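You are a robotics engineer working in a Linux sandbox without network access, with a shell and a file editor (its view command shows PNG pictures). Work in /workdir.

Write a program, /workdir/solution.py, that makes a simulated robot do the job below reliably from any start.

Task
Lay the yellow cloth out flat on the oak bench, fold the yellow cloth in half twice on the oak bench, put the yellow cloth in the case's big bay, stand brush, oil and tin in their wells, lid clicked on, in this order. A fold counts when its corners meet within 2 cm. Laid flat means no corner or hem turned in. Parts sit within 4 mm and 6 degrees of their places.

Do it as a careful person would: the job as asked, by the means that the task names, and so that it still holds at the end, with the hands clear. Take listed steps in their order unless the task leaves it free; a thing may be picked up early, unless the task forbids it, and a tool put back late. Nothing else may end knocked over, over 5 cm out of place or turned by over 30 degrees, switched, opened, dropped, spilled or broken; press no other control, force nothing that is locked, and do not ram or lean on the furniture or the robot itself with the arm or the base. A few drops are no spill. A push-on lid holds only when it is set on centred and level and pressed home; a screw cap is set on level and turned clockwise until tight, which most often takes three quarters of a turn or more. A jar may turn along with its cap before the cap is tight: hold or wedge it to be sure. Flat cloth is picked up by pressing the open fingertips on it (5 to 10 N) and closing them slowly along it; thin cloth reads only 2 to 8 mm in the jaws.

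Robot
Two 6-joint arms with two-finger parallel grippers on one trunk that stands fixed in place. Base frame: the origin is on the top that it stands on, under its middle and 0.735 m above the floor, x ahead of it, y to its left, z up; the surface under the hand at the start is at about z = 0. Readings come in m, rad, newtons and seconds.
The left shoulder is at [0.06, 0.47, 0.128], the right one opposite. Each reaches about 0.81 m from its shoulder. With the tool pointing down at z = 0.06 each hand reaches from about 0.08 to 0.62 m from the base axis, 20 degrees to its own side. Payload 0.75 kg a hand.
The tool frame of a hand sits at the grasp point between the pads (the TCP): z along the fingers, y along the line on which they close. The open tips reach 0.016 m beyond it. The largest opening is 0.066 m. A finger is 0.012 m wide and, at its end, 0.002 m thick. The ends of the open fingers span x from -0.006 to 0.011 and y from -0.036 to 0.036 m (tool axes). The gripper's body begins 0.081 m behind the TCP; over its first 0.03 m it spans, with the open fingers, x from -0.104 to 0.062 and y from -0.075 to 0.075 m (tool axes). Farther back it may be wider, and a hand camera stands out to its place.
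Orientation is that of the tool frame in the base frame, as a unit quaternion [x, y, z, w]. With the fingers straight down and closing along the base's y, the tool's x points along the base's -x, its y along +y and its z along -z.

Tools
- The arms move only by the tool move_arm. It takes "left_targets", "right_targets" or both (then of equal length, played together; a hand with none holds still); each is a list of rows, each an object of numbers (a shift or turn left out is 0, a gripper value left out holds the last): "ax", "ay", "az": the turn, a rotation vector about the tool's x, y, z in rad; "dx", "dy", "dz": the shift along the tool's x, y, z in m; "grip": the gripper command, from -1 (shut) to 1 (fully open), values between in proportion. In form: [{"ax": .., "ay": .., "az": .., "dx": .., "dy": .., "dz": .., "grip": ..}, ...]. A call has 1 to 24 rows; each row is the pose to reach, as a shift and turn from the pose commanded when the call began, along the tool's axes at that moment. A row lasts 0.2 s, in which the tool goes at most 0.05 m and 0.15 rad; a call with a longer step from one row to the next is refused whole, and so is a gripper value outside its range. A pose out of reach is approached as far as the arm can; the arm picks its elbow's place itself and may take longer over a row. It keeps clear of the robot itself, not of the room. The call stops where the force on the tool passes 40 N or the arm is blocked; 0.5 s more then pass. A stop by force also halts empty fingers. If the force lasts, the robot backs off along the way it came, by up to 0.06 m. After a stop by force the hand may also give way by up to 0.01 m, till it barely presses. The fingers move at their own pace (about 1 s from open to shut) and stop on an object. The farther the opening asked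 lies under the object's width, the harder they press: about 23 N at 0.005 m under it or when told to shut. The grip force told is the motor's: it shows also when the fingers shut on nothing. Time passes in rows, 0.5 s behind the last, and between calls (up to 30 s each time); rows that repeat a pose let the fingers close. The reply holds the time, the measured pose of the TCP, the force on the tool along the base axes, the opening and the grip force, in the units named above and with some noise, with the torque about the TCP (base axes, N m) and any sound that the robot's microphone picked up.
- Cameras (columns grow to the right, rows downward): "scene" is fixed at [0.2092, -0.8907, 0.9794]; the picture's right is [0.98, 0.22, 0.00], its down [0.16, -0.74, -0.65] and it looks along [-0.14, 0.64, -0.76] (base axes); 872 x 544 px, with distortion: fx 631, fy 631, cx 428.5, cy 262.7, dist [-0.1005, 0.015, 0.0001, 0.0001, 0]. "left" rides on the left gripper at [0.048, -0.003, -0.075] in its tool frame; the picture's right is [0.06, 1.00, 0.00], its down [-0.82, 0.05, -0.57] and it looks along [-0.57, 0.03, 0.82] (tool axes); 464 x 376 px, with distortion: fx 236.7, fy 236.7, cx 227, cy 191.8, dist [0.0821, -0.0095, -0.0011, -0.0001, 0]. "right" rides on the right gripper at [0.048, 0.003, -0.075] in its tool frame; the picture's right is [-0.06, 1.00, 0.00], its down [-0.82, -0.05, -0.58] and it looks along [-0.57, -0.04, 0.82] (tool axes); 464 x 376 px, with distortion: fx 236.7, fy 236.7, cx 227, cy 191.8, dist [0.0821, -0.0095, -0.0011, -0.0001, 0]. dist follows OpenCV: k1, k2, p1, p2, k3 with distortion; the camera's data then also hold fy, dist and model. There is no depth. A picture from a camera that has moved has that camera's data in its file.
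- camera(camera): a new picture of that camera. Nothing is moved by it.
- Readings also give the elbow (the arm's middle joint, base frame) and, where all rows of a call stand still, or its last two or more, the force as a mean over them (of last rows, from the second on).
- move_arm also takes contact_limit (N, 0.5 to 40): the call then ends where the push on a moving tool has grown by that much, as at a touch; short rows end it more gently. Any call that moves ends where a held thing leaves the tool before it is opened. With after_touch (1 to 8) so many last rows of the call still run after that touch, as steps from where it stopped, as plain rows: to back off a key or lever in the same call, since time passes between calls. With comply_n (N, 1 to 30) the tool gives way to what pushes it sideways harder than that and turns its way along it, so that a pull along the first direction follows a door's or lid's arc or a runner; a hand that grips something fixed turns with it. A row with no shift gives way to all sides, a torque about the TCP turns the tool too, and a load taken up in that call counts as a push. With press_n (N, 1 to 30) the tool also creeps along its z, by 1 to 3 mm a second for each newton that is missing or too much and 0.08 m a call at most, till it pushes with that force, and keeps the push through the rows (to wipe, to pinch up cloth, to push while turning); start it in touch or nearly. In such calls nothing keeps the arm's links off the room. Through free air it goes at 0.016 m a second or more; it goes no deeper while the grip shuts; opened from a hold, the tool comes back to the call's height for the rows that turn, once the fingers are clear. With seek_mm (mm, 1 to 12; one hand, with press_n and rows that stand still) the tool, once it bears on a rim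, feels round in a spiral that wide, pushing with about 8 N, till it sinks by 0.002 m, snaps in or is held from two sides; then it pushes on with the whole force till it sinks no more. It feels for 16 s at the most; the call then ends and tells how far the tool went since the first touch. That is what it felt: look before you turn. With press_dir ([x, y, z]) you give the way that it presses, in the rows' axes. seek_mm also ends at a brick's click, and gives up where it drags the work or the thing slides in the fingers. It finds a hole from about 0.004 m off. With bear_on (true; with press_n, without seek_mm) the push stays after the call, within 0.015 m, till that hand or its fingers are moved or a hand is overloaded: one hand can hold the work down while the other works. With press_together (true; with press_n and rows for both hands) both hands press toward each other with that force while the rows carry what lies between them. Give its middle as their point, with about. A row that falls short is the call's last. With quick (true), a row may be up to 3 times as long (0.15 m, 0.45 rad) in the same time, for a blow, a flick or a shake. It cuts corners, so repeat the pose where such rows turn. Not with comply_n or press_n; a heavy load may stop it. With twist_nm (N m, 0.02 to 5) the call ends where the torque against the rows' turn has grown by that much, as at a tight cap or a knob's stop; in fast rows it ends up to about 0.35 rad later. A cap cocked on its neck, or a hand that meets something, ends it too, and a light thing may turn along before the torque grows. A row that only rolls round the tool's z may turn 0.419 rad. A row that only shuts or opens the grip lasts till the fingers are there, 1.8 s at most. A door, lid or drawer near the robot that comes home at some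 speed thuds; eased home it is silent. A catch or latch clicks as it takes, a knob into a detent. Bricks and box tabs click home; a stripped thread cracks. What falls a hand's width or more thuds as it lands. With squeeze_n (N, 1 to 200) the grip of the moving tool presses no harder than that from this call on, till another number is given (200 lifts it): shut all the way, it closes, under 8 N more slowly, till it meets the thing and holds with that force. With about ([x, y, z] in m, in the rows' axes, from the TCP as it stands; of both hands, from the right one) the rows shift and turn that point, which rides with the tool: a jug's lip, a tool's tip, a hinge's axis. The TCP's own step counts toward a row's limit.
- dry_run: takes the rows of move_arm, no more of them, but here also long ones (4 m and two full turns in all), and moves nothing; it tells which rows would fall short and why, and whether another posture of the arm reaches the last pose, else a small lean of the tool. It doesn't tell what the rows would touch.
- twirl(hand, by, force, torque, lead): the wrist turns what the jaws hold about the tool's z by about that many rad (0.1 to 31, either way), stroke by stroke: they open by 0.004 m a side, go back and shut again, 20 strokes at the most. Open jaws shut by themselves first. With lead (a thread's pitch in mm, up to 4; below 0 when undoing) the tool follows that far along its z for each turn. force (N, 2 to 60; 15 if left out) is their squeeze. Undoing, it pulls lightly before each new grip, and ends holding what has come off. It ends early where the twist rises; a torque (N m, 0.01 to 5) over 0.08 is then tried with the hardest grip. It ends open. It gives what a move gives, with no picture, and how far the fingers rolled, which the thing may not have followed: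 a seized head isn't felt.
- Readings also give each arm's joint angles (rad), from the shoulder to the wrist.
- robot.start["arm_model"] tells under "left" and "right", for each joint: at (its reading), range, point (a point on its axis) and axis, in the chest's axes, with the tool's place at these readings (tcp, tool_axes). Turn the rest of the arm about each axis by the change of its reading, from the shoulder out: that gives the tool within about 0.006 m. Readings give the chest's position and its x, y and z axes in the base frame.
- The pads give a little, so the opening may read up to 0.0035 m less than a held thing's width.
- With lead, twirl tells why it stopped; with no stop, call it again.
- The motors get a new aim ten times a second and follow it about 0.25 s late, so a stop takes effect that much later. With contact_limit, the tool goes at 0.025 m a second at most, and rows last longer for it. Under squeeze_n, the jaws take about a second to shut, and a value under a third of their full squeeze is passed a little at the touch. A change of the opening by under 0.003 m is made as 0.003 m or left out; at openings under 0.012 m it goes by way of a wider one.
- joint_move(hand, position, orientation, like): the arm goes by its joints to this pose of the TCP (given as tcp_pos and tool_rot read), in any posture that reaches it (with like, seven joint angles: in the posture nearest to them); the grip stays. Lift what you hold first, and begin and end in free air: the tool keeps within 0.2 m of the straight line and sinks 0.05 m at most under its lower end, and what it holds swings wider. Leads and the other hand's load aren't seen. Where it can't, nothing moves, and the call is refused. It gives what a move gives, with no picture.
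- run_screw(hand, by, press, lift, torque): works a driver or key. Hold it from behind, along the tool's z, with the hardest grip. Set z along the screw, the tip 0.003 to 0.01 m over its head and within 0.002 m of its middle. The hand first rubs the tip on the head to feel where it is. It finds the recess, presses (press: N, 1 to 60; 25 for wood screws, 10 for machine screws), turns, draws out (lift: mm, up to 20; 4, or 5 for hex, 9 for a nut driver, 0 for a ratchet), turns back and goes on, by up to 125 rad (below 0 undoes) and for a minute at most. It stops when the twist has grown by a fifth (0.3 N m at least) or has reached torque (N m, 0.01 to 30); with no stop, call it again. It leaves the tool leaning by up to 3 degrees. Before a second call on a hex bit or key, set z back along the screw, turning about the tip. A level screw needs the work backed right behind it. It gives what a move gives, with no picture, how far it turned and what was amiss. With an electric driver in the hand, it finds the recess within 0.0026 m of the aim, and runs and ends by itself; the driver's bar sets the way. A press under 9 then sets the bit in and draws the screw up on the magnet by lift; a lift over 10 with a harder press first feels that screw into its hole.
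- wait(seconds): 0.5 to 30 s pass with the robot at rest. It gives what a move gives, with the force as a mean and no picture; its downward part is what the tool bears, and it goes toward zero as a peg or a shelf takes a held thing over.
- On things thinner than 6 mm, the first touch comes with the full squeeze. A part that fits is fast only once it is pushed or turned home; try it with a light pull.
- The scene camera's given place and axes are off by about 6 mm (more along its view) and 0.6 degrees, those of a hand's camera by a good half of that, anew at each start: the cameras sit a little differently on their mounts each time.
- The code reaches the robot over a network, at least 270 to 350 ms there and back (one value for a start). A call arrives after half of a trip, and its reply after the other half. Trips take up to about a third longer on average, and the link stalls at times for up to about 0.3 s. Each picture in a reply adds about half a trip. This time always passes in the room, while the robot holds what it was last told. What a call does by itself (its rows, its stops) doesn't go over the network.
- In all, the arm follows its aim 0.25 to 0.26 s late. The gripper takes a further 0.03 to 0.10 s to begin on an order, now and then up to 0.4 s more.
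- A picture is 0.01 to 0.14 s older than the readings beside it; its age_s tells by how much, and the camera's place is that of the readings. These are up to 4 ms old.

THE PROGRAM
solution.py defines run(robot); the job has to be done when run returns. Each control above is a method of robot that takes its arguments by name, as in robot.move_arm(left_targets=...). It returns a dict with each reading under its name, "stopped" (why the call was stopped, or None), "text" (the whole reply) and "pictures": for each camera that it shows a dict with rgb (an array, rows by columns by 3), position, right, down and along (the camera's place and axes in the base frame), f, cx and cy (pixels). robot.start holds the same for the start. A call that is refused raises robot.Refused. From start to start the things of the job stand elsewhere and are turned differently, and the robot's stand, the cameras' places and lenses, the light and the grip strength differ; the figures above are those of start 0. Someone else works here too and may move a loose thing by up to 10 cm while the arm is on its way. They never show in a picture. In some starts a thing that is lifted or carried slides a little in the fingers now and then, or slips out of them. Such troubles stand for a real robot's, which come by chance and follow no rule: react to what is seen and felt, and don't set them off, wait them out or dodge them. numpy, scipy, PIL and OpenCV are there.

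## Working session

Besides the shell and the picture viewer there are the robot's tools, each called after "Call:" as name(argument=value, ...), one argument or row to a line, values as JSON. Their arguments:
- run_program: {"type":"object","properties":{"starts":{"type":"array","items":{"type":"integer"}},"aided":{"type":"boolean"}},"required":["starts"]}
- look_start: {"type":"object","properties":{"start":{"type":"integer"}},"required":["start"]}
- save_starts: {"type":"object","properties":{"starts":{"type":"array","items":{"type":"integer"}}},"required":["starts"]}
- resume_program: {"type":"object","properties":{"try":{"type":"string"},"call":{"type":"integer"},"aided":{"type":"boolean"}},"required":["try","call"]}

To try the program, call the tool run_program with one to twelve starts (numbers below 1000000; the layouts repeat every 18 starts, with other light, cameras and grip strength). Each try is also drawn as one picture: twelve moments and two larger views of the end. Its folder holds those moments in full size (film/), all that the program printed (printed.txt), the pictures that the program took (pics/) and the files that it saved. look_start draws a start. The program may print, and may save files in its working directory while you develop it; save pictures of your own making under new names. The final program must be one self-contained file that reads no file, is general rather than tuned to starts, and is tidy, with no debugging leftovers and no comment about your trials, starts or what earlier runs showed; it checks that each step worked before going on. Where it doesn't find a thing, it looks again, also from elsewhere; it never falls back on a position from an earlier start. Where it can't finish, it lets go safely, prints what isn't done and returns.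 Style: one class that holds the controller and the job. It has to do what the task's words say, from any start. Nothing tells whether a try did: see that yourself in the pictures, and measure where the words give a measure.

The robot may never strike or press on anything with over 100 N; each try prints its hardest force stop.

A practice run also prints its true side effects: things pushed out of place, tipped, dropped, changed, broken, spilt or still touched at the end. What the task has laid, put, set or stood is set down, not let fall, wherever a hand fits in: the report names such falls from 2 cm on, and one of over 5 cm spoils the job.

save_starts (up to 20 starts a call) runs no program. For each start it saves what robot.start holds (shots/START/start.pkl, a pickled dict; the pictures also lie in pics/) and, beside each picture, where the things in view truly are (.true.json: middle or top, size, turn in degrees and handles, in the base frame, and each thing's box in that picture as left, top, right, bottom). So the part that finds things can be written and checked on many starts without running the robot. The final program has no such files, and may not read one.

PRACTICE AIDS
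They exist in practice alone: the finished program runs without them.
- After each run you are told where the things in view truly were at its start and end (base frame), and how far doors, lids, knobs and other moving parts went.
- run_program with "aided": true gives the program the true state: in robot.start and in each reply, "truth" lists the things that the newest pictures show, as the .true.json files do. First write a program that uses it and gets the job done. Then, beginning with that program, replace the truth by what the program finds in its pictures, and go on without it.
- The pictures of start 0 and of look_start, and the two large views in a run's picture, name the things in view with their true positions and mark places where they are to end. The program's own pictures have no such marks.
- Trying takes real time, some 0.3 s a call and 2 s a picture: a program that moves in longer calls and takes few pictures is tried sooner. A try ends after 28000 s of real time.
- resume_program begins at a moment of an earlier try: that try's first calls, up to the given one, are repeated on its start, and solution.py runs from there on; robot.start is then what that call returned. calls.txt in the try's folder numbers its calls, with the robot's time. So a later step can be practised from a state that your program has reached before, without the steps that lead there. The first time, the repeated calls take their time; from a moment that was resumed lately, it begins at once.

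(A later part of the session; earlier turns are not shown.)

```bash
cd /workdir; cat dev/parts/20_calib.py
```

```text
    # ------------------------------------------------------------------ pictures

    def look(self, camera):
        """A new view: the picture, its colours against those of the bench, and the camera's true pose."""
        picture = self.call("camera", camera=camera)["pictures"][camera]
        return self.make_view(camera, picture)

    def make_view(self, camera, picture):
        axes = np.column_stack([picture["right"], picture["down"], picture["along"]])
        view = SimpleNamespace(
            camera=camera, rgb=np.asarray(picture["rgb"]), dist=np.array(picture.get("dist", np.zeros(5)), float),
            lens=np.array([[picture["f"], 0, picture["cx"]], [0, picture.get("fy", picture["f"]), picture["cy"]],
                           [0, 0, 1]], float),
            given=(np.array(picture["position"], float), turn(turn_of(axes))))
        if camera in HANDS:
            offset, mount = self.arms[camera].mount
            rotation = view.given[1] @ mount.T
            view.angles = self.inverse(camera, view.given[0] - rotation @ offset, rotation)
            view.opening = self.opening(camera)
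        self.locate(view, self.errors[camera])
        self.colour(view)
        return view

    def locate(self, view, errors):
        """Set a view's camera pose for these calibration errors."""
        if view.camera in HANDS:
            offset, mount = self.arms[view.camera].mount
            view.tool = position, rotation = self.true_tool(view.camera, view.angles, errors)
            view.pos = position + rotation @ (offset + errors[12:15])
            view.rot = rotation @ turn(errors[9:12]) @ mount
        else:
            view.pos, view.rot = view.given[0] + errors[3:], turn(errors[:3]) @ view.given[1]

    def colour(self, view):
        """Add maps of brightness, redness and yellowness relative to the bench's wood, and of the robot."""
        smooth = cv2.GaussianBlur(view.rgb.astype(np.float32), (0, 0), 0.7)
        red, green, blue = np.moveaxis(np.log(smooth + 6), -1, 0)
        fingers = self.finger_mask(view) if view.camera in HANDS else np.zeros(red.shape, np.uint8)
        bench = project(view, grid((0.0, 0.55), (-0.5, 0.55), 0.005, 0.0).reshape(-1, 3))
        bench = bench[in_picture(view, bench) & (sample(fingers, bench) == 0)]
        tones = np.c_[sample(red - green, bench), sample(green - blue, bench), sample(green, bench)]
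        if view.camera not in self.wood:
            self.wood[view.camera] = np.median(tones[(tones[:, 0] > 0.15) & (tones[:, 1] < 0.75)], axis=0)
        wood = self.wood[view.camera].copy()
        tones = tones[(np.abs(tones[:, :2] - wood[:2]) < [0.08, 0.12]).all(1)]
        if len(tones) > 50:
            wood[2] = np.median(tones[:, 2])
        view.light = smooth[..., 1] / np.exp(wood[2])
        view.redness, view.yellowness = red - green - wood[0], green - blue - wood[1]
        view.case_red = ((view.redness - view.yellowness > 0.3) & (view.redness > 0.06)).astype(np.uint8)
        grey = (view.light < 0.75) & (view.redness < -0.1) & (view.yellowness < -0.12)
        view.robot = cv2.dilate(cv2.morphologyEx(grey.astype(np.uint8), cv2.MORPH_OPEN, disc(1)), disc(2)) | fingers

    def finger_mask(self, view):
        """The part of a hand camera's picture that its own fingers cover."""
        mask = np.zeros(view.rgb.shape[:2], np.uint8)
        position, rotation = view.tool
        for side in (-1, 1):
            outline = np.array([[0.008, 0.045, -0.022], [0.008, 0.0255, -0.005], [0.008, 0.002, 0.016],
                                [0.008, 0, 0.016], [-0.0019, 0, 0.016], [-0.0079, 0, -0.02], [-0.0135, 0, -0.054],
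                                [-0.0135, 0.03, -0.054], [0.0, 0.06, -0.04]])
            outline[:, 1] = side * (outline[:, 1] + view.opening / 2)
            points = np.vstack([np.linspace(a, b, 4) for a, b in zip(outline, outline[1:])])
            cv2.fillPoly(mask, [np.round(project(view, position + points @ rotation.T)).astype(np.int32)], 1)
        if view.opening < 0.01:
            cv2.fillConvexPoly(mask, cv2.convexHull(cv2.findNonZero(mask)), 1)
        return cv2.dilate(mask, disc(3))

    # ------------------------------------------------------------------ calibration

    def from_case(self, points, case=None):
        """Base-frame position of points given in the case's frame."""
        x, y, yaw = self.case if case is None else case
        return np.asarray(points) @ about_z(yaw).T + [x, y, 0.0]

    def case_edges(self, view):
        """Borders of the case's red parts as this view sees them, in the case's frame."""
        eye = (view.pos - at(self.case, 0.0)) @ about_z(self.case[2])
        long, wide = CASE_HALF
        inner_long, inner_wide = long - CASE_WALL, wide - CASE_WALL
        edges = []
        for side in (1, -1):
            z = 0.0 if side * eye[0] > long else CASE_RIM
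            edges.append(edge_line([side * long, -0.1, z], [side * long, 0.1, z], [side, 0, 0], 20))
            z = 0.0 if side * eye[1] > wide else CASE_RIM
            edges.append(edge_line([-0.145, side * wide, z], [0.145, side * wide, z], [0, side, 0], 28))
            z = (CASE_FLOOR if side > 0 else CASE_BLOCK) if side * eye[0] < inner_long else CASE_RIM
            edges.append(edge_line([side * inner_long, -0.085, z], [side * inner_long, 0.085, z], [-side, 0, 0], 16))
            for start, end, floor, count in ((-0.03, 0.13, CASE_FLOOR, 16), (-0.14, -0.08, CASE_BLOCK, 6)):
                z = floor if side * eye[1] < inner_wide else CASE_RIM
                edges.append(edge_line([start, side * inner_wide, z], [end, side * inner_wide, z], [0, -side, 0], count))
        edges += [edge_ring(np.array([x, y, CASE_BLOCK]), radius, 24) for x, y, radius in WELLS.values()]
        return np.concatenate(edges, axis=1)

    def sight_case(self, view, reach):
        """Match the case's edges in a view."""
        def gate(spots, across):
            clear = sample(view.robot, spots) < 0.3
            if reach > 4:
                inside = np.maximum.reduce([sample(view.case_red, spots - k * across) for k in (2, 4, 7)])
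                return clear & (inside > 0.5) & (sample(view.case_red, spots + 3 * across) < 0.5)
            return clear

        local = self.case_edges(view)
        edges = local @ about_z(self.case[2]).T
        edges[0] = self.from_case(local[0])
        found, pixels, normals = find_edges(view, edges, view.light, reach, 0.05, gate)
        return SimpleNamespace(view=view, thing="case", points=local[0][found], pixels=pixels[found],
                               normals=normals[found])

    def sight_fingers(self, view, reach):
        """Match the outline of the open fingertips, which ties the camera to the gripper."""
        edges = []
        for side in (-1, 1):
            y = side * view.opening / 2
            edges += [edge_line([0.006, y, 0.016], [0.0001, y, 0.016], [0, -side, 0], 6),
                      edge_line([-0.0025, y, 0.0124], [-0.0079, y, -0.02], [0, -side, 0], 10),
                      edge_line([0.008, y + side * 0.0055, 0.01285], [0.008, y + side * 0.0255, -0.005], [0, 0, 1], 8)]
        local = np.concatenate(edges, axis=1)
        position, rotation = view.tool
        edges = local @ rotation.T
        edges[0] += position
        found, pixels, normals = find_edges(view, edges, np.minimum(view.light, 1.0), reach, 0.08)
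        return SimpleNamespace(view=view, thing="fingers", points=local[0][found], pixels=pixels[found],
                               normals=normals[found])

    def misfit(self, sighting, case, places):
        """Pixel distances between the edges found in a sighting and those of the model."""
        if sighting.thing == "case":
            points = self.from_case(sighting.points, case)
        elif sighting.thing == "fingers":
            points = sighting.view.tool[0] + sighting.points @ sighting.view.tool[1].T
        else:
            points = sighting.points + at(places[sighting.thing], 0.0)
        return ((project(sighting.view, points) - sighting.pixels) * sighting.normals).sum(1)

    def adjust(self, sightings, tolerance=1.0, rounds=8):
        """Fit the errors of arms and cameras, and the places of the things seen, to these sightings."""
        cameras = [camera for camera in self.errors if any(s.view.camera == camera for s in sightings)]
        things = [thing for thing in self.places if any(s.thing == thing for s in sightings)]
        start = [self.case] + [self.errors[camera] for camera in cameras] + [self.places[thing] for thing in things]
        spread = np.concatenate([[0.05, 0.05, 0.2]] + [ARM_SPREAD if c in HANDS else SCENE_SPREAD for c in cameras]
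                                + [[0.05, 0.05]] * len(things))
        expected = np.concatenate([self.case] + [0 * self.errors[c] for c in cameras] + [self.places[t] for t in things])
        cuts = np.cumsum([len(part) for part in start])[:-1]

        def unpack(values):
            case, *rest = np.split(values, cuts)
            return case, dict(zip(cameras, rest)), dict(zip(things, rest[len(cameras):]))

        def residuals(values):
            case, errors, places = unpack(values)
            parts = [2.0 * (values - expected) / spread]
            for sighting in sightings:
                self.locate(sighting.view, errors[sighting.view.camera])
                off = self.misfit(sighting, case, places) / tolerance
                parts.append(np.sign(off) * np.sqrt(np.log1p(off**2)))
            return np.concatenate(parts)

        values = least_squares(residuals, np.concatenate(start), x_scale=spread, max_nfev=rounds).x
        self.case, errors, places = unpack(values)
        self.errors.update(errors)
        self.places.update(places)
        for sighting in sightings:
            self.locate(sighting.view, self.errors[sighting.view.camera])

    def match_case(self, view, reaches):
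        """Find the case's edges in a view whose pose is still rough, by a fit of that camera alone."""
        guess = (view.pos, view.rot)
        best = None
        tilts = [(0, 0)] + [(a, b) for a in (-0.07, 0, 0.07) for b in (-0.07, 0, 0.07) if (a or b) and reaches[0] > 20]
        for tilt in tilts:
            change = np.r_[guess[1] @ [*tilt, 0.0], np.zeros(3)]

            def residuals(values, sighting=None, weight=1.0):
                view.pos, view.rot = guess[0] + values[3:], turn(values[:3]) @ guess[1]
                if sighting:
                    return np.r_[self.misfit(sighting, self.case, None), weight * values / np.repeat([0.06, 0.02], 3)]

            for reach in reaches:
                residuals(change)
                sighting = self.sight_case(view, reach)
                fit = least_squares(residuals, change, loss="cauchy", f_scale=max(0.5, reach / 6), x_scale=0.01,
                                    args=(sighting, reach / 4), max_nfev=12)
                change = fit.x
            good = np.abs(fit.fun[:-6]) < 1.2
            if best is None or good.sum() > len(best.points):
                best = sighting
                best.points, best.pixels, best.normals = sighting.points[good], sighting.pixels[good], sighting.normals[good]
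        view.pos, view.rot = guess
        return best

    def spot_case(self, view):
        """Rough pose of the case from the red that a view shows, or None."""
        step = 0.004
        points = grid((-0.3, 0.8), (-0.75, 0.8), step, CASE_BLOCK)
        pixels = project(view, points)
        red = sample(view.case_red, pixels)
        seen = in_picture(view, pixels) & (sample(view.robot, pixels) < 0.5)
        evidence = (seen * (red - 0.15)).astype(np.float32)
        offsets = grid((-0.22, 0.221), (-0.22, 0.221), step, 0.0)
        best = (0.0, None)
        for yaw in np.radians(np.arange(0, 360, 4)):
            local = offsets @ about_z(yaw)
            border = np.max(np.abs(local[..., :2]) - CASE_HALF, axis=-1)
            pattern = np.where(np.abs(border + 0.002) < 0.009, 1.0, np.where(border < 0.03, -0.3, 0.0))
            for x, y, radius in WELLS.values():
                pattern[norm(local[..., :2] - [x, y]) < radius] = 1.0
            scores = cv2.matchTemplate(evidence, pattern.astype(np.float32), cv2.TM_CCORR)
            ix, iy = np.unravel_index(scores.argmax(), scores.shape)
            if scores[ix, iy] > best[0]:
                best = (scores[ix, iy], np.r_[points[ix, iy, :2] + 0.22, wrap(yaw)])
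        return best[1] if best[0] > 250 else None

    def aim(self, hand, tip, target, yaw):
        """Aim a hand's camera from `tip` at `target`, as near to this yaw as the joints allow."""
        tip = np.asarray(tip, float)
        for shift in (0.0, 0.3, -0.3, 0.6, -0.6):
            rotation = hand_viewing(tip, target, yaw + shift)
            if self.slack(hand, tip, rotation) > 0.05:
                return not self.travel(hand, tip, rotation, OPEN, height=0.1)
        return False

    def calibrate_on(self, hand, stations):
        """Look at the case from these (tip, target, yaw) and refit the calibration after each view."""
        used = 0
        for tip, target, yaw in stations:
            if not self.aim(hand, tip, target, yaw):
                continue
            self.call("wait", seconds=0.5)
            view = self.look(hand)
            if not used:
                for reach in (14, 8, 3):
                    fingers = self.sight_fingers(view, reach)
                    self.adjust([fingers], tolerance=reach / 3)
                self.sightings.append(fingers)
                self.colour(view)
            sighting = self.match_case(view, (30, 15, 8, 4, 3) if used < 2 else (15, 8, 4, 3))
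            if len(sighting.points) > 60:
                used += 1
                self.sightings += [sighting, self.sight_fingers(view, 3)]
                self.adjust(self.sightings, tolerance=6.0, rounds=4)
                self.adjust(self.sightings, rounds=5)
        if used < 3:
            raise Unfinished(f"the {hand} arm could not be calibrated on the case")

    def calibrate(self):
        for hand in HANDS:
            self.sync(hand)
        self.park(*HANDS)
        view = self.look("scene")
        self.case = self.spot_case(view)
        if self.case is None:
            raise Unfinished("the case was not found")
        self.sightings.append(self.match_case(view, (12, 8, 4, 3)))
        self.adjust(self.sightings, tolerance=4.0)
        self.adjust(self.sightings)
        yaw = self.case[2]
        spot = self.from_case
        self.calibrate_on("right", [(spot([0.0, 0, 0.23]), spot([-0.02, 0, 0]), yaw),
                                    (spot([-0.11, 0, 0.10]), spot([-0.10, 0, 0]), yaw),
                                    (spot([-0.09, -0.02, 0.12]), spot([-0.09, 0.01, 0]), yaw + 1.5),
                                    (spot([0.14, 0.0, 0.18]), spot([0.02, 0, 0]), yaw + 2.6),
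                                    (spot([0.14, 0.15, 0.2]), spot([0.12, 0.12, 0]), yaw - 1.9),
                                    (spot([-0.05, 0.22, 0.16]), spot([-0.04, 0.18, 0]), yaw - 1.3)])
        self.park("right")
        self.calibrate_on("left", [(spot([0.0, 0.2, 0.2]), spot([0.0, 0.0, 0]), yaw - 1.57),
                                   (spot([-0.07, 0.18, 0.11]), spot([-0.04, 0.04, 0]), yaw - 0.9),
                                   (spot([0.14, 0.27, 0.16]), spot([0.0, 0.02, 0]), yaw - 2.3),
                                   (spot([0.05, 0.4, 0.25]), spot([0.02, 0.15, 0]), yaw - 1.4),
                                   (spot([-0.05, 0.44, 0.15]), spot([-0.02, 0.25, 0]), yaw - 1.4)])

    def park(self, *hands):
        """Take hands to their own ends of the bench, out of the other's way and of the scene camera's."""
        for hand in hands:
            yaw = -0.3 * (hand == "right")
            tip = at(self.arms[hand].shoulder[:2] + 0.36 * along(yaw), 0.22)
            if norm(self.pose(hand)[0] - tip) > 0.02:
                self.travel(hand, tip, hand_down(yaw))
```

```bash
cd /workdir; sed -n 185,260p dev/parts/00_head.py; sed -n 1,32p dev/parts/10_motion.py; cat dev/parts/30_cloth_see.py dev/parts/60_things_do.py dev/parts/90_work.py
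```

```text
    normals = np.c_[-ways[:, 1], ways[:, 0]]
    normals *= np.sign(((project(view, points + 1e-3 * outward) - pixels) * normals).sum(1))[:, None]
    steps = np.arange(-reach, reach + 0.1, 0.5)
    across = normals[:, None]
    spots = pixels[:, None] + across * steps[:, None]
    rise = (sample(image, spots + across) - sample(image, spots - across)) * in_picture(view, spots)
    if gate is not None:
        rise *= gate(spots, across)
    rows, best = np.arange(len(points)), rise.argmax(1)
    inner = np.clip(best, 1, len(steps) - 2)
    before, peak, after = (rise[rows, inner + k] for k in (-1, 0, 1))
    shift = steps[inner] + 0.5 * np.clip(0.5 * (before - after) / np.minimum(before - 2 * peak + after, -1e-6), -1, 1)
    found = (best == inner) & (peak > least) & (before > 0) & (after > 0) & ((points - view.pos) @ view.rot[:, 2] > 0.02)
    return found, pixels + normals * shift[:, None], normals


def balls(tip, rotation):
    return tip + GRIPPER[:, :3] @ rotation.T


def hands_gap(one, another):
    """Clear distance between two grippers at these poses."""
    return (norm(balls(*one)[:, None] - balls(*another)) - GRIPPER[:, 3] - GRIPPER[:, 3:]).min()


def room_gap(tip, rotation):
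    """Clear distance of a gripper from the mast and from the wall behind the bench."""
    middles = balls(tip, rotation)
    return (np.minimum(norm(middles[:, :2]) - MAST_RADIUS, BACK_WALL - middles[:, 0]) - GRIPPER[:, 3]).min()


def finger_points(tip, rotation, opening):
    """Points on the outer sides of the fingers."""
    outline = np.array([[x, side * (opening / 2 + y), z] for side in (1, -1) for x in (-0.006, 0.006)
                        for y, z in ((0.002, 0.0), (0.014, -0.011), (0.026, -0.021), (0.036, -0.03), (0.045, -0.038))])
    return tip + outline @ rotation.T


def other(hand):
    return HANDS[hand == "left"]


def map_points(cells):
    """Base-frame x, y of (row, column) cells of the bench's map."""
    return np.asarray(cells) * 0.001 + [MAP_RANGE[0][0], MAP_RANGE[1][0]]


def resample(outline, step=0.001):
    """A closed outline with evenly spaced points."""
    closed = np.vstack([outline, outline[:1]])
    run = np.r_[0, np.cumsum(norm(np.diff(closed, axis=0)))]
    even = np.arange(0, run[-1], step)
    return np.c_[np.interp(even, run, closed[:, 0]), np.interp(even, run, closed[:, 1])]


def tip_angles(outline, reach):
    """Inner angle at each point of an anticlockwise outline, between the points `reach` steps before and after."""
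    ahead, behind = np.roll(outline, -reach, 0) - outline, np.roll(outline, reach, 0) - outline
    return np.arctan2(cross(ahead, behind), (ahead * behind).sum(1)) % (2 * np.pi)


def cloth_tip(point, inward, layers=1, pointed=True, score=0.0):
    """A place on the cloth's outline to pinch at, with the outer finger coming down `outside` beyond it."""
    return SimpleNamespace(point=point, inward=inward, layers=layers, pointed=pointed, score=score,
                           opening={1: 0.042, 2: 0.05, 4: 0.056}[layers], outside=0.01 if layers == 1 else 0.009)


def cross(a, b):
    return a[..., 0] * b[..., 1] - a[..., 1] * b[..., 0]


class Job:
    """The controller and the job."""

    def __init__(self, robot):
        self.robot = robot
        self.reading = robot.start
        self.arms = {hand: self.describe_arm(hand) for hand in HANDS}
        self.errors = {"left": np.zeros(15), "right": np.zeros(15), "scene": np.zeros(6)}
        self.sightings = []
        self.wood = {}
        self.case = None
        self.places = {}
        self.feet = {}
        self.done = []
        self.missed = []
        self.chance = np.random.default_rng(0)
        self.last_round = SimpleNamespace(points=[], edge=False, area=0.0)
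        self.floor = dict.fromkeys(HANDS, 0.0)

    # ------------------------------------------------------------------ kinematics

    def describe_arm(self, hand):
        """Link sizes, joint ranges, camera mount and command state of one arm."""
        model = self.robot.start["arm_model"][hand]
        points = np.array(model["point"])
        sense = np.sign(model["axis"][0][2])
        upper = points[3] - points[1]
        crank = np.arcsin(upper[:2] @ along(sense * model["at"][0]) / norm(upper)) - model["at"][1]
        zero = np.array([0, crank, -crank, 0, 0, 0])
        position, rotation = self.read_tool(hand)
        picture = self.robot.start["pictures"][hand]
        camera_axes = np.column_stack([picture["right"], picture["down"], picture["along"]])
    # ------------------------------------------------------------------ seeing the cloth

    def map_cloth(self, views, z=0.003):
        """The cloth's outline from above, as these views show it, or None."""
        points = grid(*MAP_RANGE, 0.001, z)
        total, weights, close = (np.zeros(points.shape[:2], np.float32) for _ in range(3))
        for view in views:
            pixels = project(view, points)
            rays = view.pos - points
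            steep = rays[..., 2] / norm(rays)
            seen = in_picture(view, pixels) & (sample(view.robot, pixels) < 0.5) & (rays @ view.rot[:, 2] < 0)
            weight = seen * steep**8 / rays[..., 2] ** 3
            total += weight * sample(view.yellowness - view.redness, pixels)
            weights += weight
            if view.camera in HANDS:
                close = np.maximum(close, seen * steep)
        yellow = total / (weights + 1e-9)
        count, labels = cv2.connectedComponents(cv2.morphologyEx((yellow > 0.34).astype(np.uint8), cv2.MORPH_OPEN, disc(1)))
        strong = np.bincount(labels[yellow > 0.55], minlength=count)
        strong[0] = 0
        if strong.max() < 3000:
            return None
        parts = np.isin(labels, np.flatnonzero((strong > 150) & (strong > 0.4 * np.bincount(labels.ravel()))))
        joined = cv2.morphologyEx((parts | (labels == strong.argmax())).astype(np.uint8), cv2.MORPH_CLOSE, disc(3))
        border = max(cv2.findContours(joined, cv2.RETR_EXTERNAL, cv2.CHAIN_APPROX_NONE)[0], key=cv2.contourArea)
        mask = cv2.fillPoly(np.zeros_like(joined), [border], 1)
        outline = resample(gaussian_filter1d(map_points(border[:, 0, ::-1]), 1.2, axis=0, mode="wrap"))
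        area = cross(outline, np.roll(outline, -1, 0)).sum() / 2
        rim = cv2.morphologyEx(mask, cv2.MORPH_GRADIENT, disc(8))
        return SimpleNamespace(outline=outline if area > 0 else outline[::-1], area=abs(area), mask=mask, views=views,
                               middle=map_points(np.argwhere(mask).mean(0)), unseen=rim & (close < 0.8))

    def look_down(self, hand, spot, height):
        """A view of a spot from above it; the other hand makes room."""
        tip = at(spot, height)
        toward = heading(spot - self.arms[hand].shoulder[:2])
        choices = [(tip - at(back * along(toward), 0.0), toward + shift) for back in np.arange(0.0, 0.25, 0.03)
                   for shift in (0.0, 0.8, -0.8)]
        poses = [(point, hand_viewing(point, at(spot, 0.0), yaw)) for point, yaw in choices]
        pose = next((pose for pose in poses if self.slack(hand, *pose) > 0.05 and room_gap(*pose) > 0.01), None)
        if pose is None:
            return None
        self.make_room(other(hand), pose)
        self.travel(hand, *pose, OPEN)
        return self.look(hand)

    def make_room(self, hand, pose):
        """Park this hand if it is near a pose that the other one is to take."""
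        if hands_gap(self.pose(hand), pose) < 0.12 or norm(self.pose(hand)[0][:2] - pose[0][:2]) < 0.3:
            self.park(hand)

    def survey_cloth(self, spot=None, z=0.003):
        """Map the cloth, looking down on it until all of its outline is seen."""
        views = [self.look("scene")]
        cloth = self.map_cloth(views, z)
        spots = [cloth.middle] if spot is None and cloth else [] if spot is None else [spot]
        spots += [CLOTH_SPOT + [0.0, y] for y in (0.0, 0.2, -0.2)]
        for _ in range(6):
            hand = "left" if spots[0][1] > -0.03 else "right"
            view = self.look_down(hand, spots.pop(0), 0.27)
            views += [view] if view else []
            cloth = self.map_cloth(views, z)
            if cloth:
                count, _, stats, middles = cv2.connectedComponentsWithStats(cloth.unseen)
                if count == 1 or stats[1:, 4].max() < 150:
                    break
                spots = [map_points(middles[1 + stats[1:, 4].argmax(), ::-1])]
            elif not spots:
                break
        if cloth is None:
            raise Unfinished("the cloth was not found")
        return cloth

    def cloth_tips(self, cloth):
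        """Tips of the outline: place, way inward, and how much each looks like a true corner."""
        outline = cloth.outline
        fine, middle, coarse = (tip_angles(outline, reach) for reach in (7, 15, 30))
        blend = fine + middle + 0.5 * coarse
        tips = []
        for k in np.flatnonzero((blend == minimum_filter1d(blend, 41, mode="wrap")) & (middle < 2.6)):
            ahead, behind = (unit(outline[(k + step) % len(outline)] - outline[k]) for step in (28, -28))
            inward = heading(ahead) + coarse[k] / 2
            score = -2.0 * max(0, fine[k] - 1.8) - 1.5 * max(0, middle[k] - 1.75) - max(0, abs(coarse[k] - 1.55) - 0.25)
            tips.append(cloth_tip(outline[k], wrap(inward), pointed=middle[k] < 2.1, score=score))
        return tips

    def fit_box(self, cloth):
        """The outline as a four-sided figure: its corners, and how far the outline strays from it."""
        outline = cloth.outline
        corners = cv2.boxPoints(cv2.minAreaRect((outline * 1000).astype(np.float32))).astype(float) / 1000
        if cross(corners[1] - corners[0], corners[2] - corners[1]) < 0:
            corners = corners[::-1]
        marks = [int(norm(outline - corner).argmin()) for corner in corners]
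        lines, bulge = [], 0.0
        for start, end in zip(marks, np.roll(marks, -1)):
            side = np.roll(outline, -start, 0)[:(end - start) % len(outline)]
            if len(side) < 40:
                return None
            line = cv2.fitLine(side[12:-12].astype(np.float32), cv2.DIST_L1, 0, 1e-4, 1e-4).ravel().astype(float)
            lines.append((line[2:], line[:2]))
            bulge = max(bulge, np.abs(cross(line[:2], side[12:-12] - line[2:])).max())
        corners = np.array([p + d * cross(q - p, e) / (cross(d, e) + 1e-9)
                            for (p, d), (q, e) in zip(lines, lines[-1:] + lines[:-1])])
        return SimpleNamespace(corners=corners, tips=outline[marks], bulge=bulge,
                               sides=norm(np.roll(corners, -1, 0) - corners),
                               blunt=np.array([norm(outline - corner).min() for corner in corners]),
                               points=minimum_filter1d(tip_angles(outline, 10), 13, mode="wrap")[marks])

    # ------------------------------------------------------------------ handling the things

    def plan_grasp(self, hand, name, goal, yaws=None):
        """The hand's rotations at a thing and at the goal for its foot, the thing staying upright; or None."""
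        thing = THINGS[name]
        opening = min(OPEN, thing.width + 0.024)
        best = (0.0, None)
        for tilt in (0.0, 0.15, -0.15, 0.3, -0.3, 0.45, -0.45):
            choices = []
            for foot, jaws, allowed in ((self.feet[name], opening, None), (goal, thing.width + 0.008, yaws)):
                waist = heading(foot[:2] - self.arms[hand].shoulder[:2])
                rated = []
                for yaw in waist + np.arange(-2.4, 2.41, 0.2) if allowed is None else allowed:
                    rotation = hand_down(yaw, tilt * along(yaw))
                    poses = [(foot + (thing.hold + z) * UP, rotation) for z in (0.0, thing.height - thing.hold + 0.03)]
                    if all(self.slack(hand, *pose) > 0.08 and room_gap(*pose) > 0.01 for pose in poses):
                        gap = self.things_gap(*poses[0], jaws, name)
                        rated.append((min(gap, 0.012) - 0.001 * abs(yaw - waist), rotation))
                choices.append(max(rated, key=lambda entry: entry[0], default=(-1.0, None)))
            rating = min(rating for rating, _ in choices) + 0.003 - 0.02 * abs(tilt)
            if rating > best[0] or (best[1] is None and rating > -0.01):
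                best = (rating, SimpleNamespace(first=choices[0][1], last=choices[1][1], opening=opening))
            if best[0] > 0.008:
                break
        return best[1]

    def holds(self, hand, name):
        return abs(self.opening(hand) - THINGS[name].width + 0.0015) < 0.006

    def grasp(self, hand, name, plan):
        """Come down on a thing, looking at it twice on the way, and close the jaws on it."""
        thing = THINGS[name]
        tip = self.feet[name] + (thing.height + 0.09) * UP
        self.make_room(other(hand), (tip, plan.first))
        self.travel(hand, tip, self.reachable(hand, tip, plan.first), OPEN)
        self.refine(hand, name)
        self.go(hand, (self.feet[name] + (thing.height + 0.02) * UP, plan.first))
        self.settle(hand)
        self.refine(hand, name)
        self.go(hand, *[(self.feet[name] + z * UP, plan.first, plan.opening) for z in (thing.height + 0.01, thing.hold)], step=0.015)
        self.settle(hand)
        self.st(hand, 'at grasp')
        self.set_jaws([hand], [0.0] * 3, squeeze_n=20)
        self.st(hand, 'closed')
        tip, rotation = self.pose(hand)
        self.held = rotation.T @ (self.feet.pop(name) - tip)
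        return self.holds(hand, name)

    def carry(self, hand, name, foot, rotation, height):
        """Take the held thing to where its foot is at `foot`, keeping that at least `height` up on the way."""
        start = self.pose(hand)
        rise = -(start[1] @ self.held)[2]
        way = self.route(hand, start, (foot - rotation @ self.held, rotation), height + rise)
        self.go(hand, *way, step=0.03)
        return self.holds(hand, name)

    def release(self, hand, name, foot):
        """Open the jaws a little and draw the hand up off the thing."""
        thing = THINGS[name]
        self.set_jaws([hand], [min(OPEN, thing.width + 0.009)] * 2, squeeze_n=200)
        tip, rotation = self.pose(hand)
        self.go(hand, (at(tip, foot[2] + thing.height + 0.025), rotation), step=0.015)
        self.feet[name] = foot

    def shift(self, hand, name, spot):
        """Stand a thing on another spot of the bench."""
        foot = at(spot, 0.0)
        plan = self.plan_grasp(hand, name, foot)
        self.grasp(hand, name, plan)
        self.carry(hand, name, foot + 0.01 * UP, plan.last, 0.1)
        self.tt(name, hand)
        self.pic(hand, 'held')
        self.go(hand, (foot - 0.001 * UP - plan.last @ self.held, plan.last), step=0.004, free=False)
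        self.st(hand, 'down')
        self.tt(name, hand)
        self.release(hand, name, foot)
        self.tt(name, hand)

    def seat(self, name):
        """Put a thing from the bench into its well, or the lid onto the tin."""
        hand = "right"
        x, y, _ = WELLS["tin" if name == "lid" else name]
        rim, floor = (CASE_FLOOR + THINGS["tin"].height, 0.021) if name == "lid" else (CASE_BLOCK, CASE_FLOOR)
        foot = self.from_case([x, y, floor])
        yaws = self.case[2] + (np.array([np.pi / 4, 3 * np.pi / 4, -np.pi / 4]) if name in ("tin", "lid") else np.array([np.pi / 2]))
        plan = self.plan_grasp(hand, name, foot, yaws)
        self.grasp(hand, name, plan)
        self.carry(hand, name, at(foot, rim + 0.03), plan.last, 0.055)
        self.settle(hand)
        self.pic(hand, 'over well')
        self.tt(name, hand, foot)
        self.go(hand, (at(foot, rim + 0.004) - plan.last @ self.held, plan.last), step=0.008)
        self.settle(hand, within=0.0006)
        self.st(hand, 'rim')
        self.tt(name, hand, foot)
        self.go(hand, (at(foot, rim - 0.005) - plan.last @ self.held, plan.last), step=0.003, free=False)
        self.st(hand, 'in')
        self.tt(name, hand, foot)
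        tip, rotation = self.pose(hand)
        if (tip + rotation @ self.held)[2] > rim - 0.0025:
            self.set_jaws([hand], [0.0] * 3, press_n=8, seek_mm=5, press_dir=self.press_way(hand))
            self.st(hand, 'seek')
            self.tt(name, hand, foot)
        self.set_jaws([hand], [0.0] * 10, press_n=20 if name == "lid" else 4, press_dir=self.press_way(hand))
        self.st(hand, 'pressed')
        self.tt(name, hand, foot)
        self.release(hand, name, foot)
        self.tt(name, hand, foot)
        self.go(hand, (self.pose(hand)[0] + 0.05 * UP, plan.last, OPEN))
        self.pic(hand, 'seated')


def run(robot):
    Job(robot).work()
```

```bash
cd /workdir; cat dev/parts/40_cloth_do.py
```

```text
    # ------------------------------------------------------------------ handling the cloth

    def press_way(self, hand):
        """The way to press, in the rows' axes, so that the soft arm pushes straight down."""
        arm = self.arms[hand]
        outward = unit(self.pose(hand)[0][:2] - arm.shoulder[:2])
        return (arm.command[1].T @ unit(at(-0.3 * outward, -1.0))).tolist()

    def holds_cloth(self, *hands):
        return all(0.0005 < self.opening(hand) < 0.02 for hand in hands)

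    def plan_bite(self, hand, tip, sense, avoid=None):
        """A pinch at a tip of the cloth's outline: one finger beside the cloth, the other on it; or None.

        The hand tilts about its closing line where it must.
        """
        waist = heading(tip.point - self.arms[hand].shoulder[:2])
        yaw = waist + wrap(tip.inward + sense * np.pi / 2 - waist)
        for tilt in (0.0, 0.15, -0.15, 0.3, -0.3, 0.45, -0.45):
            bite = SimpleNamespace(**vars(tip), yaw=yaw, tilt=tilt)
            self.aim_bite(bite, bite.point, bite.layers)
            poses = [(at(xy, z), bite.rotation) for xy, z in ((bite.spot, 0.0), (bite.spot, 0.05), (bite.grip, 0.0))]
            if self.things_gap(*poses[0], bite.opening) > 0.005 and all(
                    self.slack(hand, *pose) > 0.05 and room_gap(*pose) > 0.012
                    and (avoid is None or hands_gap(pose, avoid) > 0.015) for pose in poses):
                return bite
        return None

    @staticmethod
    def aim_bite(bite, point, layers):
        """Set where the jaws come down and end, and how they roll as they close, so that the outer finger scrapes the bench."""
        bite.point = point
        bite.spot, bite.grip = (point + (share * bite.opening - bite.outside) * along(bite.inward) for share in (0.5, 1.0))
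        bite.openings = np.linspace(bite.opening, 0, int(bite.opening / 0.006) + 1)
        rolls = (layers - 0.7) * PRESSED_LAYER / np.clip(bite.openings, 0.015, bite.opening - bite.outside - 0.006)
        bite.rotations = [hand_down(bite.yaw, bite.tilt * along(bite.yaw) + roll * (bite.outside > 0) * along(bite.inward))
                          for roll in rolls]
        bite.rotation = bite.rotations[0]

    def plan_bites(self, tips, senses):
        """Pinches for both hands (left, right), with a pose in which the left one waits for the right; or None."""
        left, free = self.plan_bite("left", tips[0], senses[0]), self.plan_bite("right", tips[1], senses[1])
        if not left or not free:
            return None
        tip, toward = at(left.grip, 0.016), heading(tips[1].point - tips[0].point)
        best = None
        for lean, aside in [(0.0, 0.0), *product((0.35, 0.55, 0.75), (0.0, 0.6, -0.6, 1.1, -1.1))]:
            waiting = self.upright("left", tip, left.yaw, lean * along(toward + aside))
            clear = self.slack("left", tip, waiting) > 0.05 and min(room_gap(tip, waiting), self.things_gap(tip, waiting, 0.0)) > 0.01
            right = clear and self.plan_bite("right", tips[1], senses[1], (tip, waiting))
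            cost = right and abs(left.tilt) + abs(right.tilt) + 0.2 * lean
            if right and (best is None or cost < best.cost):
                best = SimpleNamespace(left=left, right=right, waiting=waiting, cost=cost)
                if abs(right.tilt) <= abs(free.tilt):
                    break
        return best

    def sight_tip(self, hand, bite):
        """Where the hovering hand sees the tip that it is to pinch, or None."""
        view = self.look(hand)
        band = 0.018 if bite.pointed else 0.003
        points = at(bite.point, 0.0) + grid((-0.03, 0.04), (-band, band + 0.0005), 0.001, LAYER) @ about_z(bite.inward).T
        yellow = sample(view.yellowness - view.redness, project(view, points)) > 0.34
        inside = np.flatnonzero(np.convolve(yellow.any(1), np.ones(8), "valid") == 8)
        if not len(inside):
            return None
        first = inside[0]
        if first == 0:
            return None if yellow[0].mean() > 0.5 else bite.point
        return points[first, int(round(np.nonzero(yellow[first:first + 3])[1].mean())), :2]

    def pinch(self, hand, bite):
        """Look at the tip, press the open fingertips down, close them toward the inner one and lift a little."""
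        for again, extra in enumerate((0.0, -1.0, 1.5)):
            if self.travel(hand, at(bite.spot, 0.0) - 0.06 * bite.rotation[:, 2], bite.rotation, OPEN,
                           height=0.04 if again else 0.09):
                return False
            point = self.sight_tip(hand, bite)
            self.note("sighted", hand, None if point is None else ((point - bite.point) * 1000).round())
            if point is None:
                return False
            bite.opening += 0.004 * bool(again)
            self.aim_bite(bite, point, bite.layers + extra)
            spot, rotation, opening = bite.spot, bite.rotation, bite.opening
            if self.go(hand, *[(at(spot, z), rotation, opening) for z in (0.035, 0.007 + PRESSED_LAYER * bite.layers)], step=0.008):
                return False
            position, axes = self.arms[hand].command
            rows = [(position + at((opening - now) / 2 * along(bite.inward), 0.0) - (turned - rotation) @ TIP,
                     turned @ rotation.T @ axes, now) for turned, now in zip(bite.rotations, bite.openings)]
            if self.send({hand: rows[:1] * 4 + rows + rows[-1:] * 5}, press_n=8, press_dir=self.press_way(hand)):
                self.set_jaws([hand], [0.0] * 3)
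            self.st(hand, 'closed')
            self.floor[hand] = self.pose(hand)[0][2] - PRESSED_LAYER * bite.layers - 0.005 * abs(bite.tilt)
            self.go(hand, *[(at(bite.grip, 0.02), rotation)] * 2)
            self.note("pinch", hand, bite.point, "yaw", round(bite.yaw, 2), "tilt", bite.tilt, "extra", extra, self.holds_cloth(hand), self.opening(hand))
            if self.holds_cloth(hand):
                return True
            self.set_jaws([hand], [0.02] * 2)
        return False

    def take(self, bites):
        """Pinch with the left hand and then with the right; if either fails, both let go."""
        self.make_room("right", (at(bites.left.spot, 0.05), bites.left.rotation))
        for hand, bite in zip(HANDS, (bites.left, bites.right)):
            if not self.pinch(hand, bite):
                self.missed.append(bite.point)
                self.let_go(hand)
                if hand == "right":
                    self.set_down("left")
                return False
            if hand == "left":
                self.go("left", (at(bite.grip, 0.016), bites.waiting))
        return True

    def left_behind(self, hand, bite):
        """Whether the raised hand sees a layer that still lies where it pinched."""
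        view = self.look(hand)
        pixels = project(view, at(bite.point, 0.0) + grid((0.002, 0.02), (-0.012, 0.012), 0.002, LAYER) @ about_z(bite.inward).T)
        seen = in_picture(view, pixels) & (sample(view.robot, pixels) < 0.5)
        yellow = sample(view.yellowness - view.redness, pixels) > 0.34
        self.note("left behind", hand, seen.mean().round(2), (yellow & seen).sum() / max(1, seen.sum()))
        return (yellow & seen).sum() > 0.3 * max(seen.sum(), 20)

    def hang(self, bites, middle, span, yaws):
        """Lift the pinched cloth until it hangs from both hands, side by side over `middle`."""
        left, right = bites.left.grip, bites.right.grip
        start, angle, apart = (left + right) / 2, heading(left - right), norm(left - right)
        first = {"left": bites.left.yaw, "right": bites.right.yaw}
        self.move_pair(*[self.pair(start + share * (middle - start), apart + share * (span - apart), z,
                                   {hand: first[hand] + share * (yaws[hand] - first[hand]) for hand in HANDS},
                                   angle + share * wrap(np.pi / 2 - angle))
                         for share, z in ((0.0, 0.05), (0.1, 0.13), (0.35, 0.22), (0.7, 0.3), (1.0, 0.34))], step=0.03)

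    def set_down(self, *hands):
        """Lower these hands to the bench and let the cloth go."""
        self.move({hand: [(at(self.pose(hand)[0], 0.012), self.pose(hand)[1])] for hand in hands}, step=0.02)
        self.let_go(*hands)

    def let_go(self, *hands, rise=0.08):
        """Open the jaws a little where they are and draw the hands back."""
        self.set_jaws(hands, [min(OPEN, max(self.opening(hand) for hand in hands) + 0.014)] * 2)
        poses = {hand: self.pose(hand) for hand in hands}
        self.move({hand: [(tip - 0.025 * rotation[:, 2] + z * UP, rotation) for z in (0.005, rise)]
                   for hand, (tip, rotation) in poses.items()}, step=0.015)

    def let_go_flat(self, layers, forward, spots):
        """Let go of an edge that lies toward `forward`, and press out the arches which the pinches leave in it.

        `spots` are where the shut fingertips press, forward and outward of where they held it.
        """
        grips = {hand: self.pose(hand) for hand in HANDS}
        across = unit(grips["left"][0] - grips["right"][0])[:2]

        def visit(stops, **options):
            self.move({hand: [(at(tip[:2] + ahead * forward + side * out * across, self.floor[hand] + z), rotation, opening)
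                              for ahead, out, z, opening in stops]
                       for (hand, (tip, rotation)), side in zip(grips.items(), (1, -1))}, **options)

        stack = LAYER * layers
        visit([(0.0, 0.0, stack + 0.005, 0.016)] * 2 + [(0.012, 0.0, stack + 0.012, 0.016), (0.024, 0.0, stack + 0.03, 0.016),
                                                      (0.02, 0.0, 0.055, 0.016)], step=0.008)
        self.C("released")
        visit([(*spots[0], 0.055, 0.0)] * 2)
        for spot in spots:
            visit([(*spot, z, 0.0) for z in (stack + 0.018, stack + 0.006, stack / 2 - 0.004, stack / 2 - 0.004, stack + 0.018)],
                  step=0.008, free=False)
            self.C("ironed")
        visit([(*spots[-1], 0.09, 0.02)])

    def pair(self, middle, span, z, yaws, angle=np.pi / 2, lean=(0.0, 0.0)):
        """Poses of both hands, `span` apart with the left one toward `angle`, leaning apart as far as needed."""
        best = (-np.inf, None)
        for apart, both in product(np.arange(0.0, 0.75, 0.07), (0.0, 0.1, 0.2)):
            poses = {}
            for hand, side in zip(HANDS, (1, -1)):
                tip = at(middle + side * span / 2 * along(angle), z)
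                poses[hand] = (tip, self.upright(hand, tip, yaws[hand], lean - (both + side * apart) * along(angle)))
            gap = min(hands_gap(*poses.values()) - 0.025, *(room_gap(*pose) - 0.015 for pose in poses.values()))
            best = max(best, (gap - 0.01 * apart, poses), key=lambda entry: entry[0])
            if gap > 0:
                return poses
        return best[1]

    def move_pair(self, *pairs, **options):
        return self.move({hand: [pair[hand] for pair in pairs] for hand in HANDS}, **options)

    # ------------------------------------------------------------------ laying the cloth flat

    def plan_spread(self, tips, middle):
        """How the hands take these two tips (left, right) and turn to lay the cloth by them, or None."""
        across = tips[0].point - tips[1].point
        side = np.sign(cross(middle - tips[1].point, across))
        swing = wrap(np.pi / 2 - heading(across))
        plans = []
        for senses in product((1, -1), repeat=2):
            bites = self.plan_bites(tips, senses)
            if bites:
                yaws = {hand: bite.yaw + swing + np.clip(wrap(heading([side, -sign]) - bite.inward - swing), -0.9, 0.9)
                        for hand, bite, sign in zip(HANDS, (bites.left, bites.right), (1, -1))}
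                roll = max(abs(yaws["left"] + 1), abs(yaws["right"] - 1))
                if roll < 2.45:
                    plans.append(SimpleNamespace(bites=bites, yaws=yaws, side=side, tips=tips,
                                                 cost=0.6 * bites.cost + 0.1 * roll + 0.5 * max(0, abs(swing) - 1.3)))
        return min(plans, key=lambda plan: plan.cost, default=None)

    def choose_spread(self, cloth):
        """The best two tips to spread the cloth by: like corners, an edge's length apart and on one side of it."""
        last = self.last_round
        gained = cloth.area > last.area + 0.012
        tips = self.cloth_tips(cloth)
        for tip in tips:
            if any(norm(tip.point - point) < 0.05 for point in last.points):
                tip.score += -1.5 if not gained else 0.1 if last.edge else -0.5
            tip.score += 0.2 * self.chance.random() - sum(norm(tip.point - point) < 0.03 for point in self.missed[-4:])
            if last.edge and cloth.area < 0.058:
                tip.opening, tip.outside = 0.05, -0.008
        rated = []
        for two in combinations(tips, 2):
            two = sorted(two, key=lambda tip: -tip.point[1])
            across = two[0].point - two[1].point
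            offsets = cross(unit(across), cloth.outline - two[1].point)
            beyond = min(offsets.max(), -offsets.min())
            if norm(across) > 0.12:
                rated.append((two[0].score + two[1].score - 10 * beyond
                              - 5 * max(0, 0.29 - norm(across)) - 30 * max(0, norm(across) - 0.33), two))
        plans = []
        for rating, two in sorted(rated, key=lambda entry: -entry[0]):
            if plans and rating < max(score for score, _ in plans):
                break
            for order in (two, two[::-1]):
                plan = self.plan_spread(order, cloth.middle) if order[0].point[1] > order[1].point[1] - 0.08 else None
                if plan:
                    plans.append((rating - plan.cost, plan))
        return max(plans, key=lambda entry: entry[0], default=(0, None))[1]

    def stretch(self, middle, span, z, yaws):
        """Draw the hands apart until the soft arms lag because the cloth is taut; returns the taut length."""
        least = 0.003
        while span < 0.335 and self.holds_cloth(*HANDS):
            span += 0.012
            self.move_pair(self.pair(middle, span, z, yaws), step=0.004, free=False)
            lag = span - norm(self.pose("left")[0] - self.pose("right")[0])
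            least = min(least, max(lag, 0.0))
            if lag - least > 0.006:
                return span - 1.8 * lag
        return span

    def spread(self, cloth, plan):
        """Take two tips, lift the cloth, stretch it and lay it down while drawing it along the bench."""
        if not self.take(plan.bites):
            return
        span = min(norm(plan.bites.left.grip - plan.bites.right.grip), 0.27)
        middle = CLOTH_SPOT + [0.06 * plan.side, 0.0]
        self.hang(plan.bites, middle, span, plan.yaws)
        span = self.stretch(middle, span, 0.34, plan.yaws)
        self.C(f"span {span:.3f} {self.opening('left')} {self.opening('right')}")
        y = CLOTH_SPOT[1] + max(0.0, span - 0.28) / 2
        stages = LAY_NEAR if plan.side > 0 else LAY_FAR
        holding = [hand for hand in HANDS if self.holds_cloth(hand)]
        if len(holding) == 1:
            hand, = holding
            self.park(other(hand))
            tips = [np.array([x, y, z]) for x, z in stages]
            self.go(hand, *[(tip, self.upright(hand, tip, plan.yaws[hand])) for tip in tips], step=0.025)
        elif holding:
            self.move_pair(*[self.pair(np.array([x, y]), span, z, plan.yaws, lean=np.array([2.5 * max(0, x - 0.48), 0.0]))
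                             for x, z in stages], step=0.02)
        edge = self.holds_cloth(*HANDS) and 0.245 < span < 0.305
        self.missed = []
        self.last_round = SimpleNamespace(points=[self.pose(hand)[0][:2] for hand in holding], edge=edge, area=cloth.area)
        if edge:
            self.let_go_flat(1, np.array([-plan.side, 0.0]), CORNER_SPOTS)
        else:
            self.let_go(*(holding or HANDS))
```

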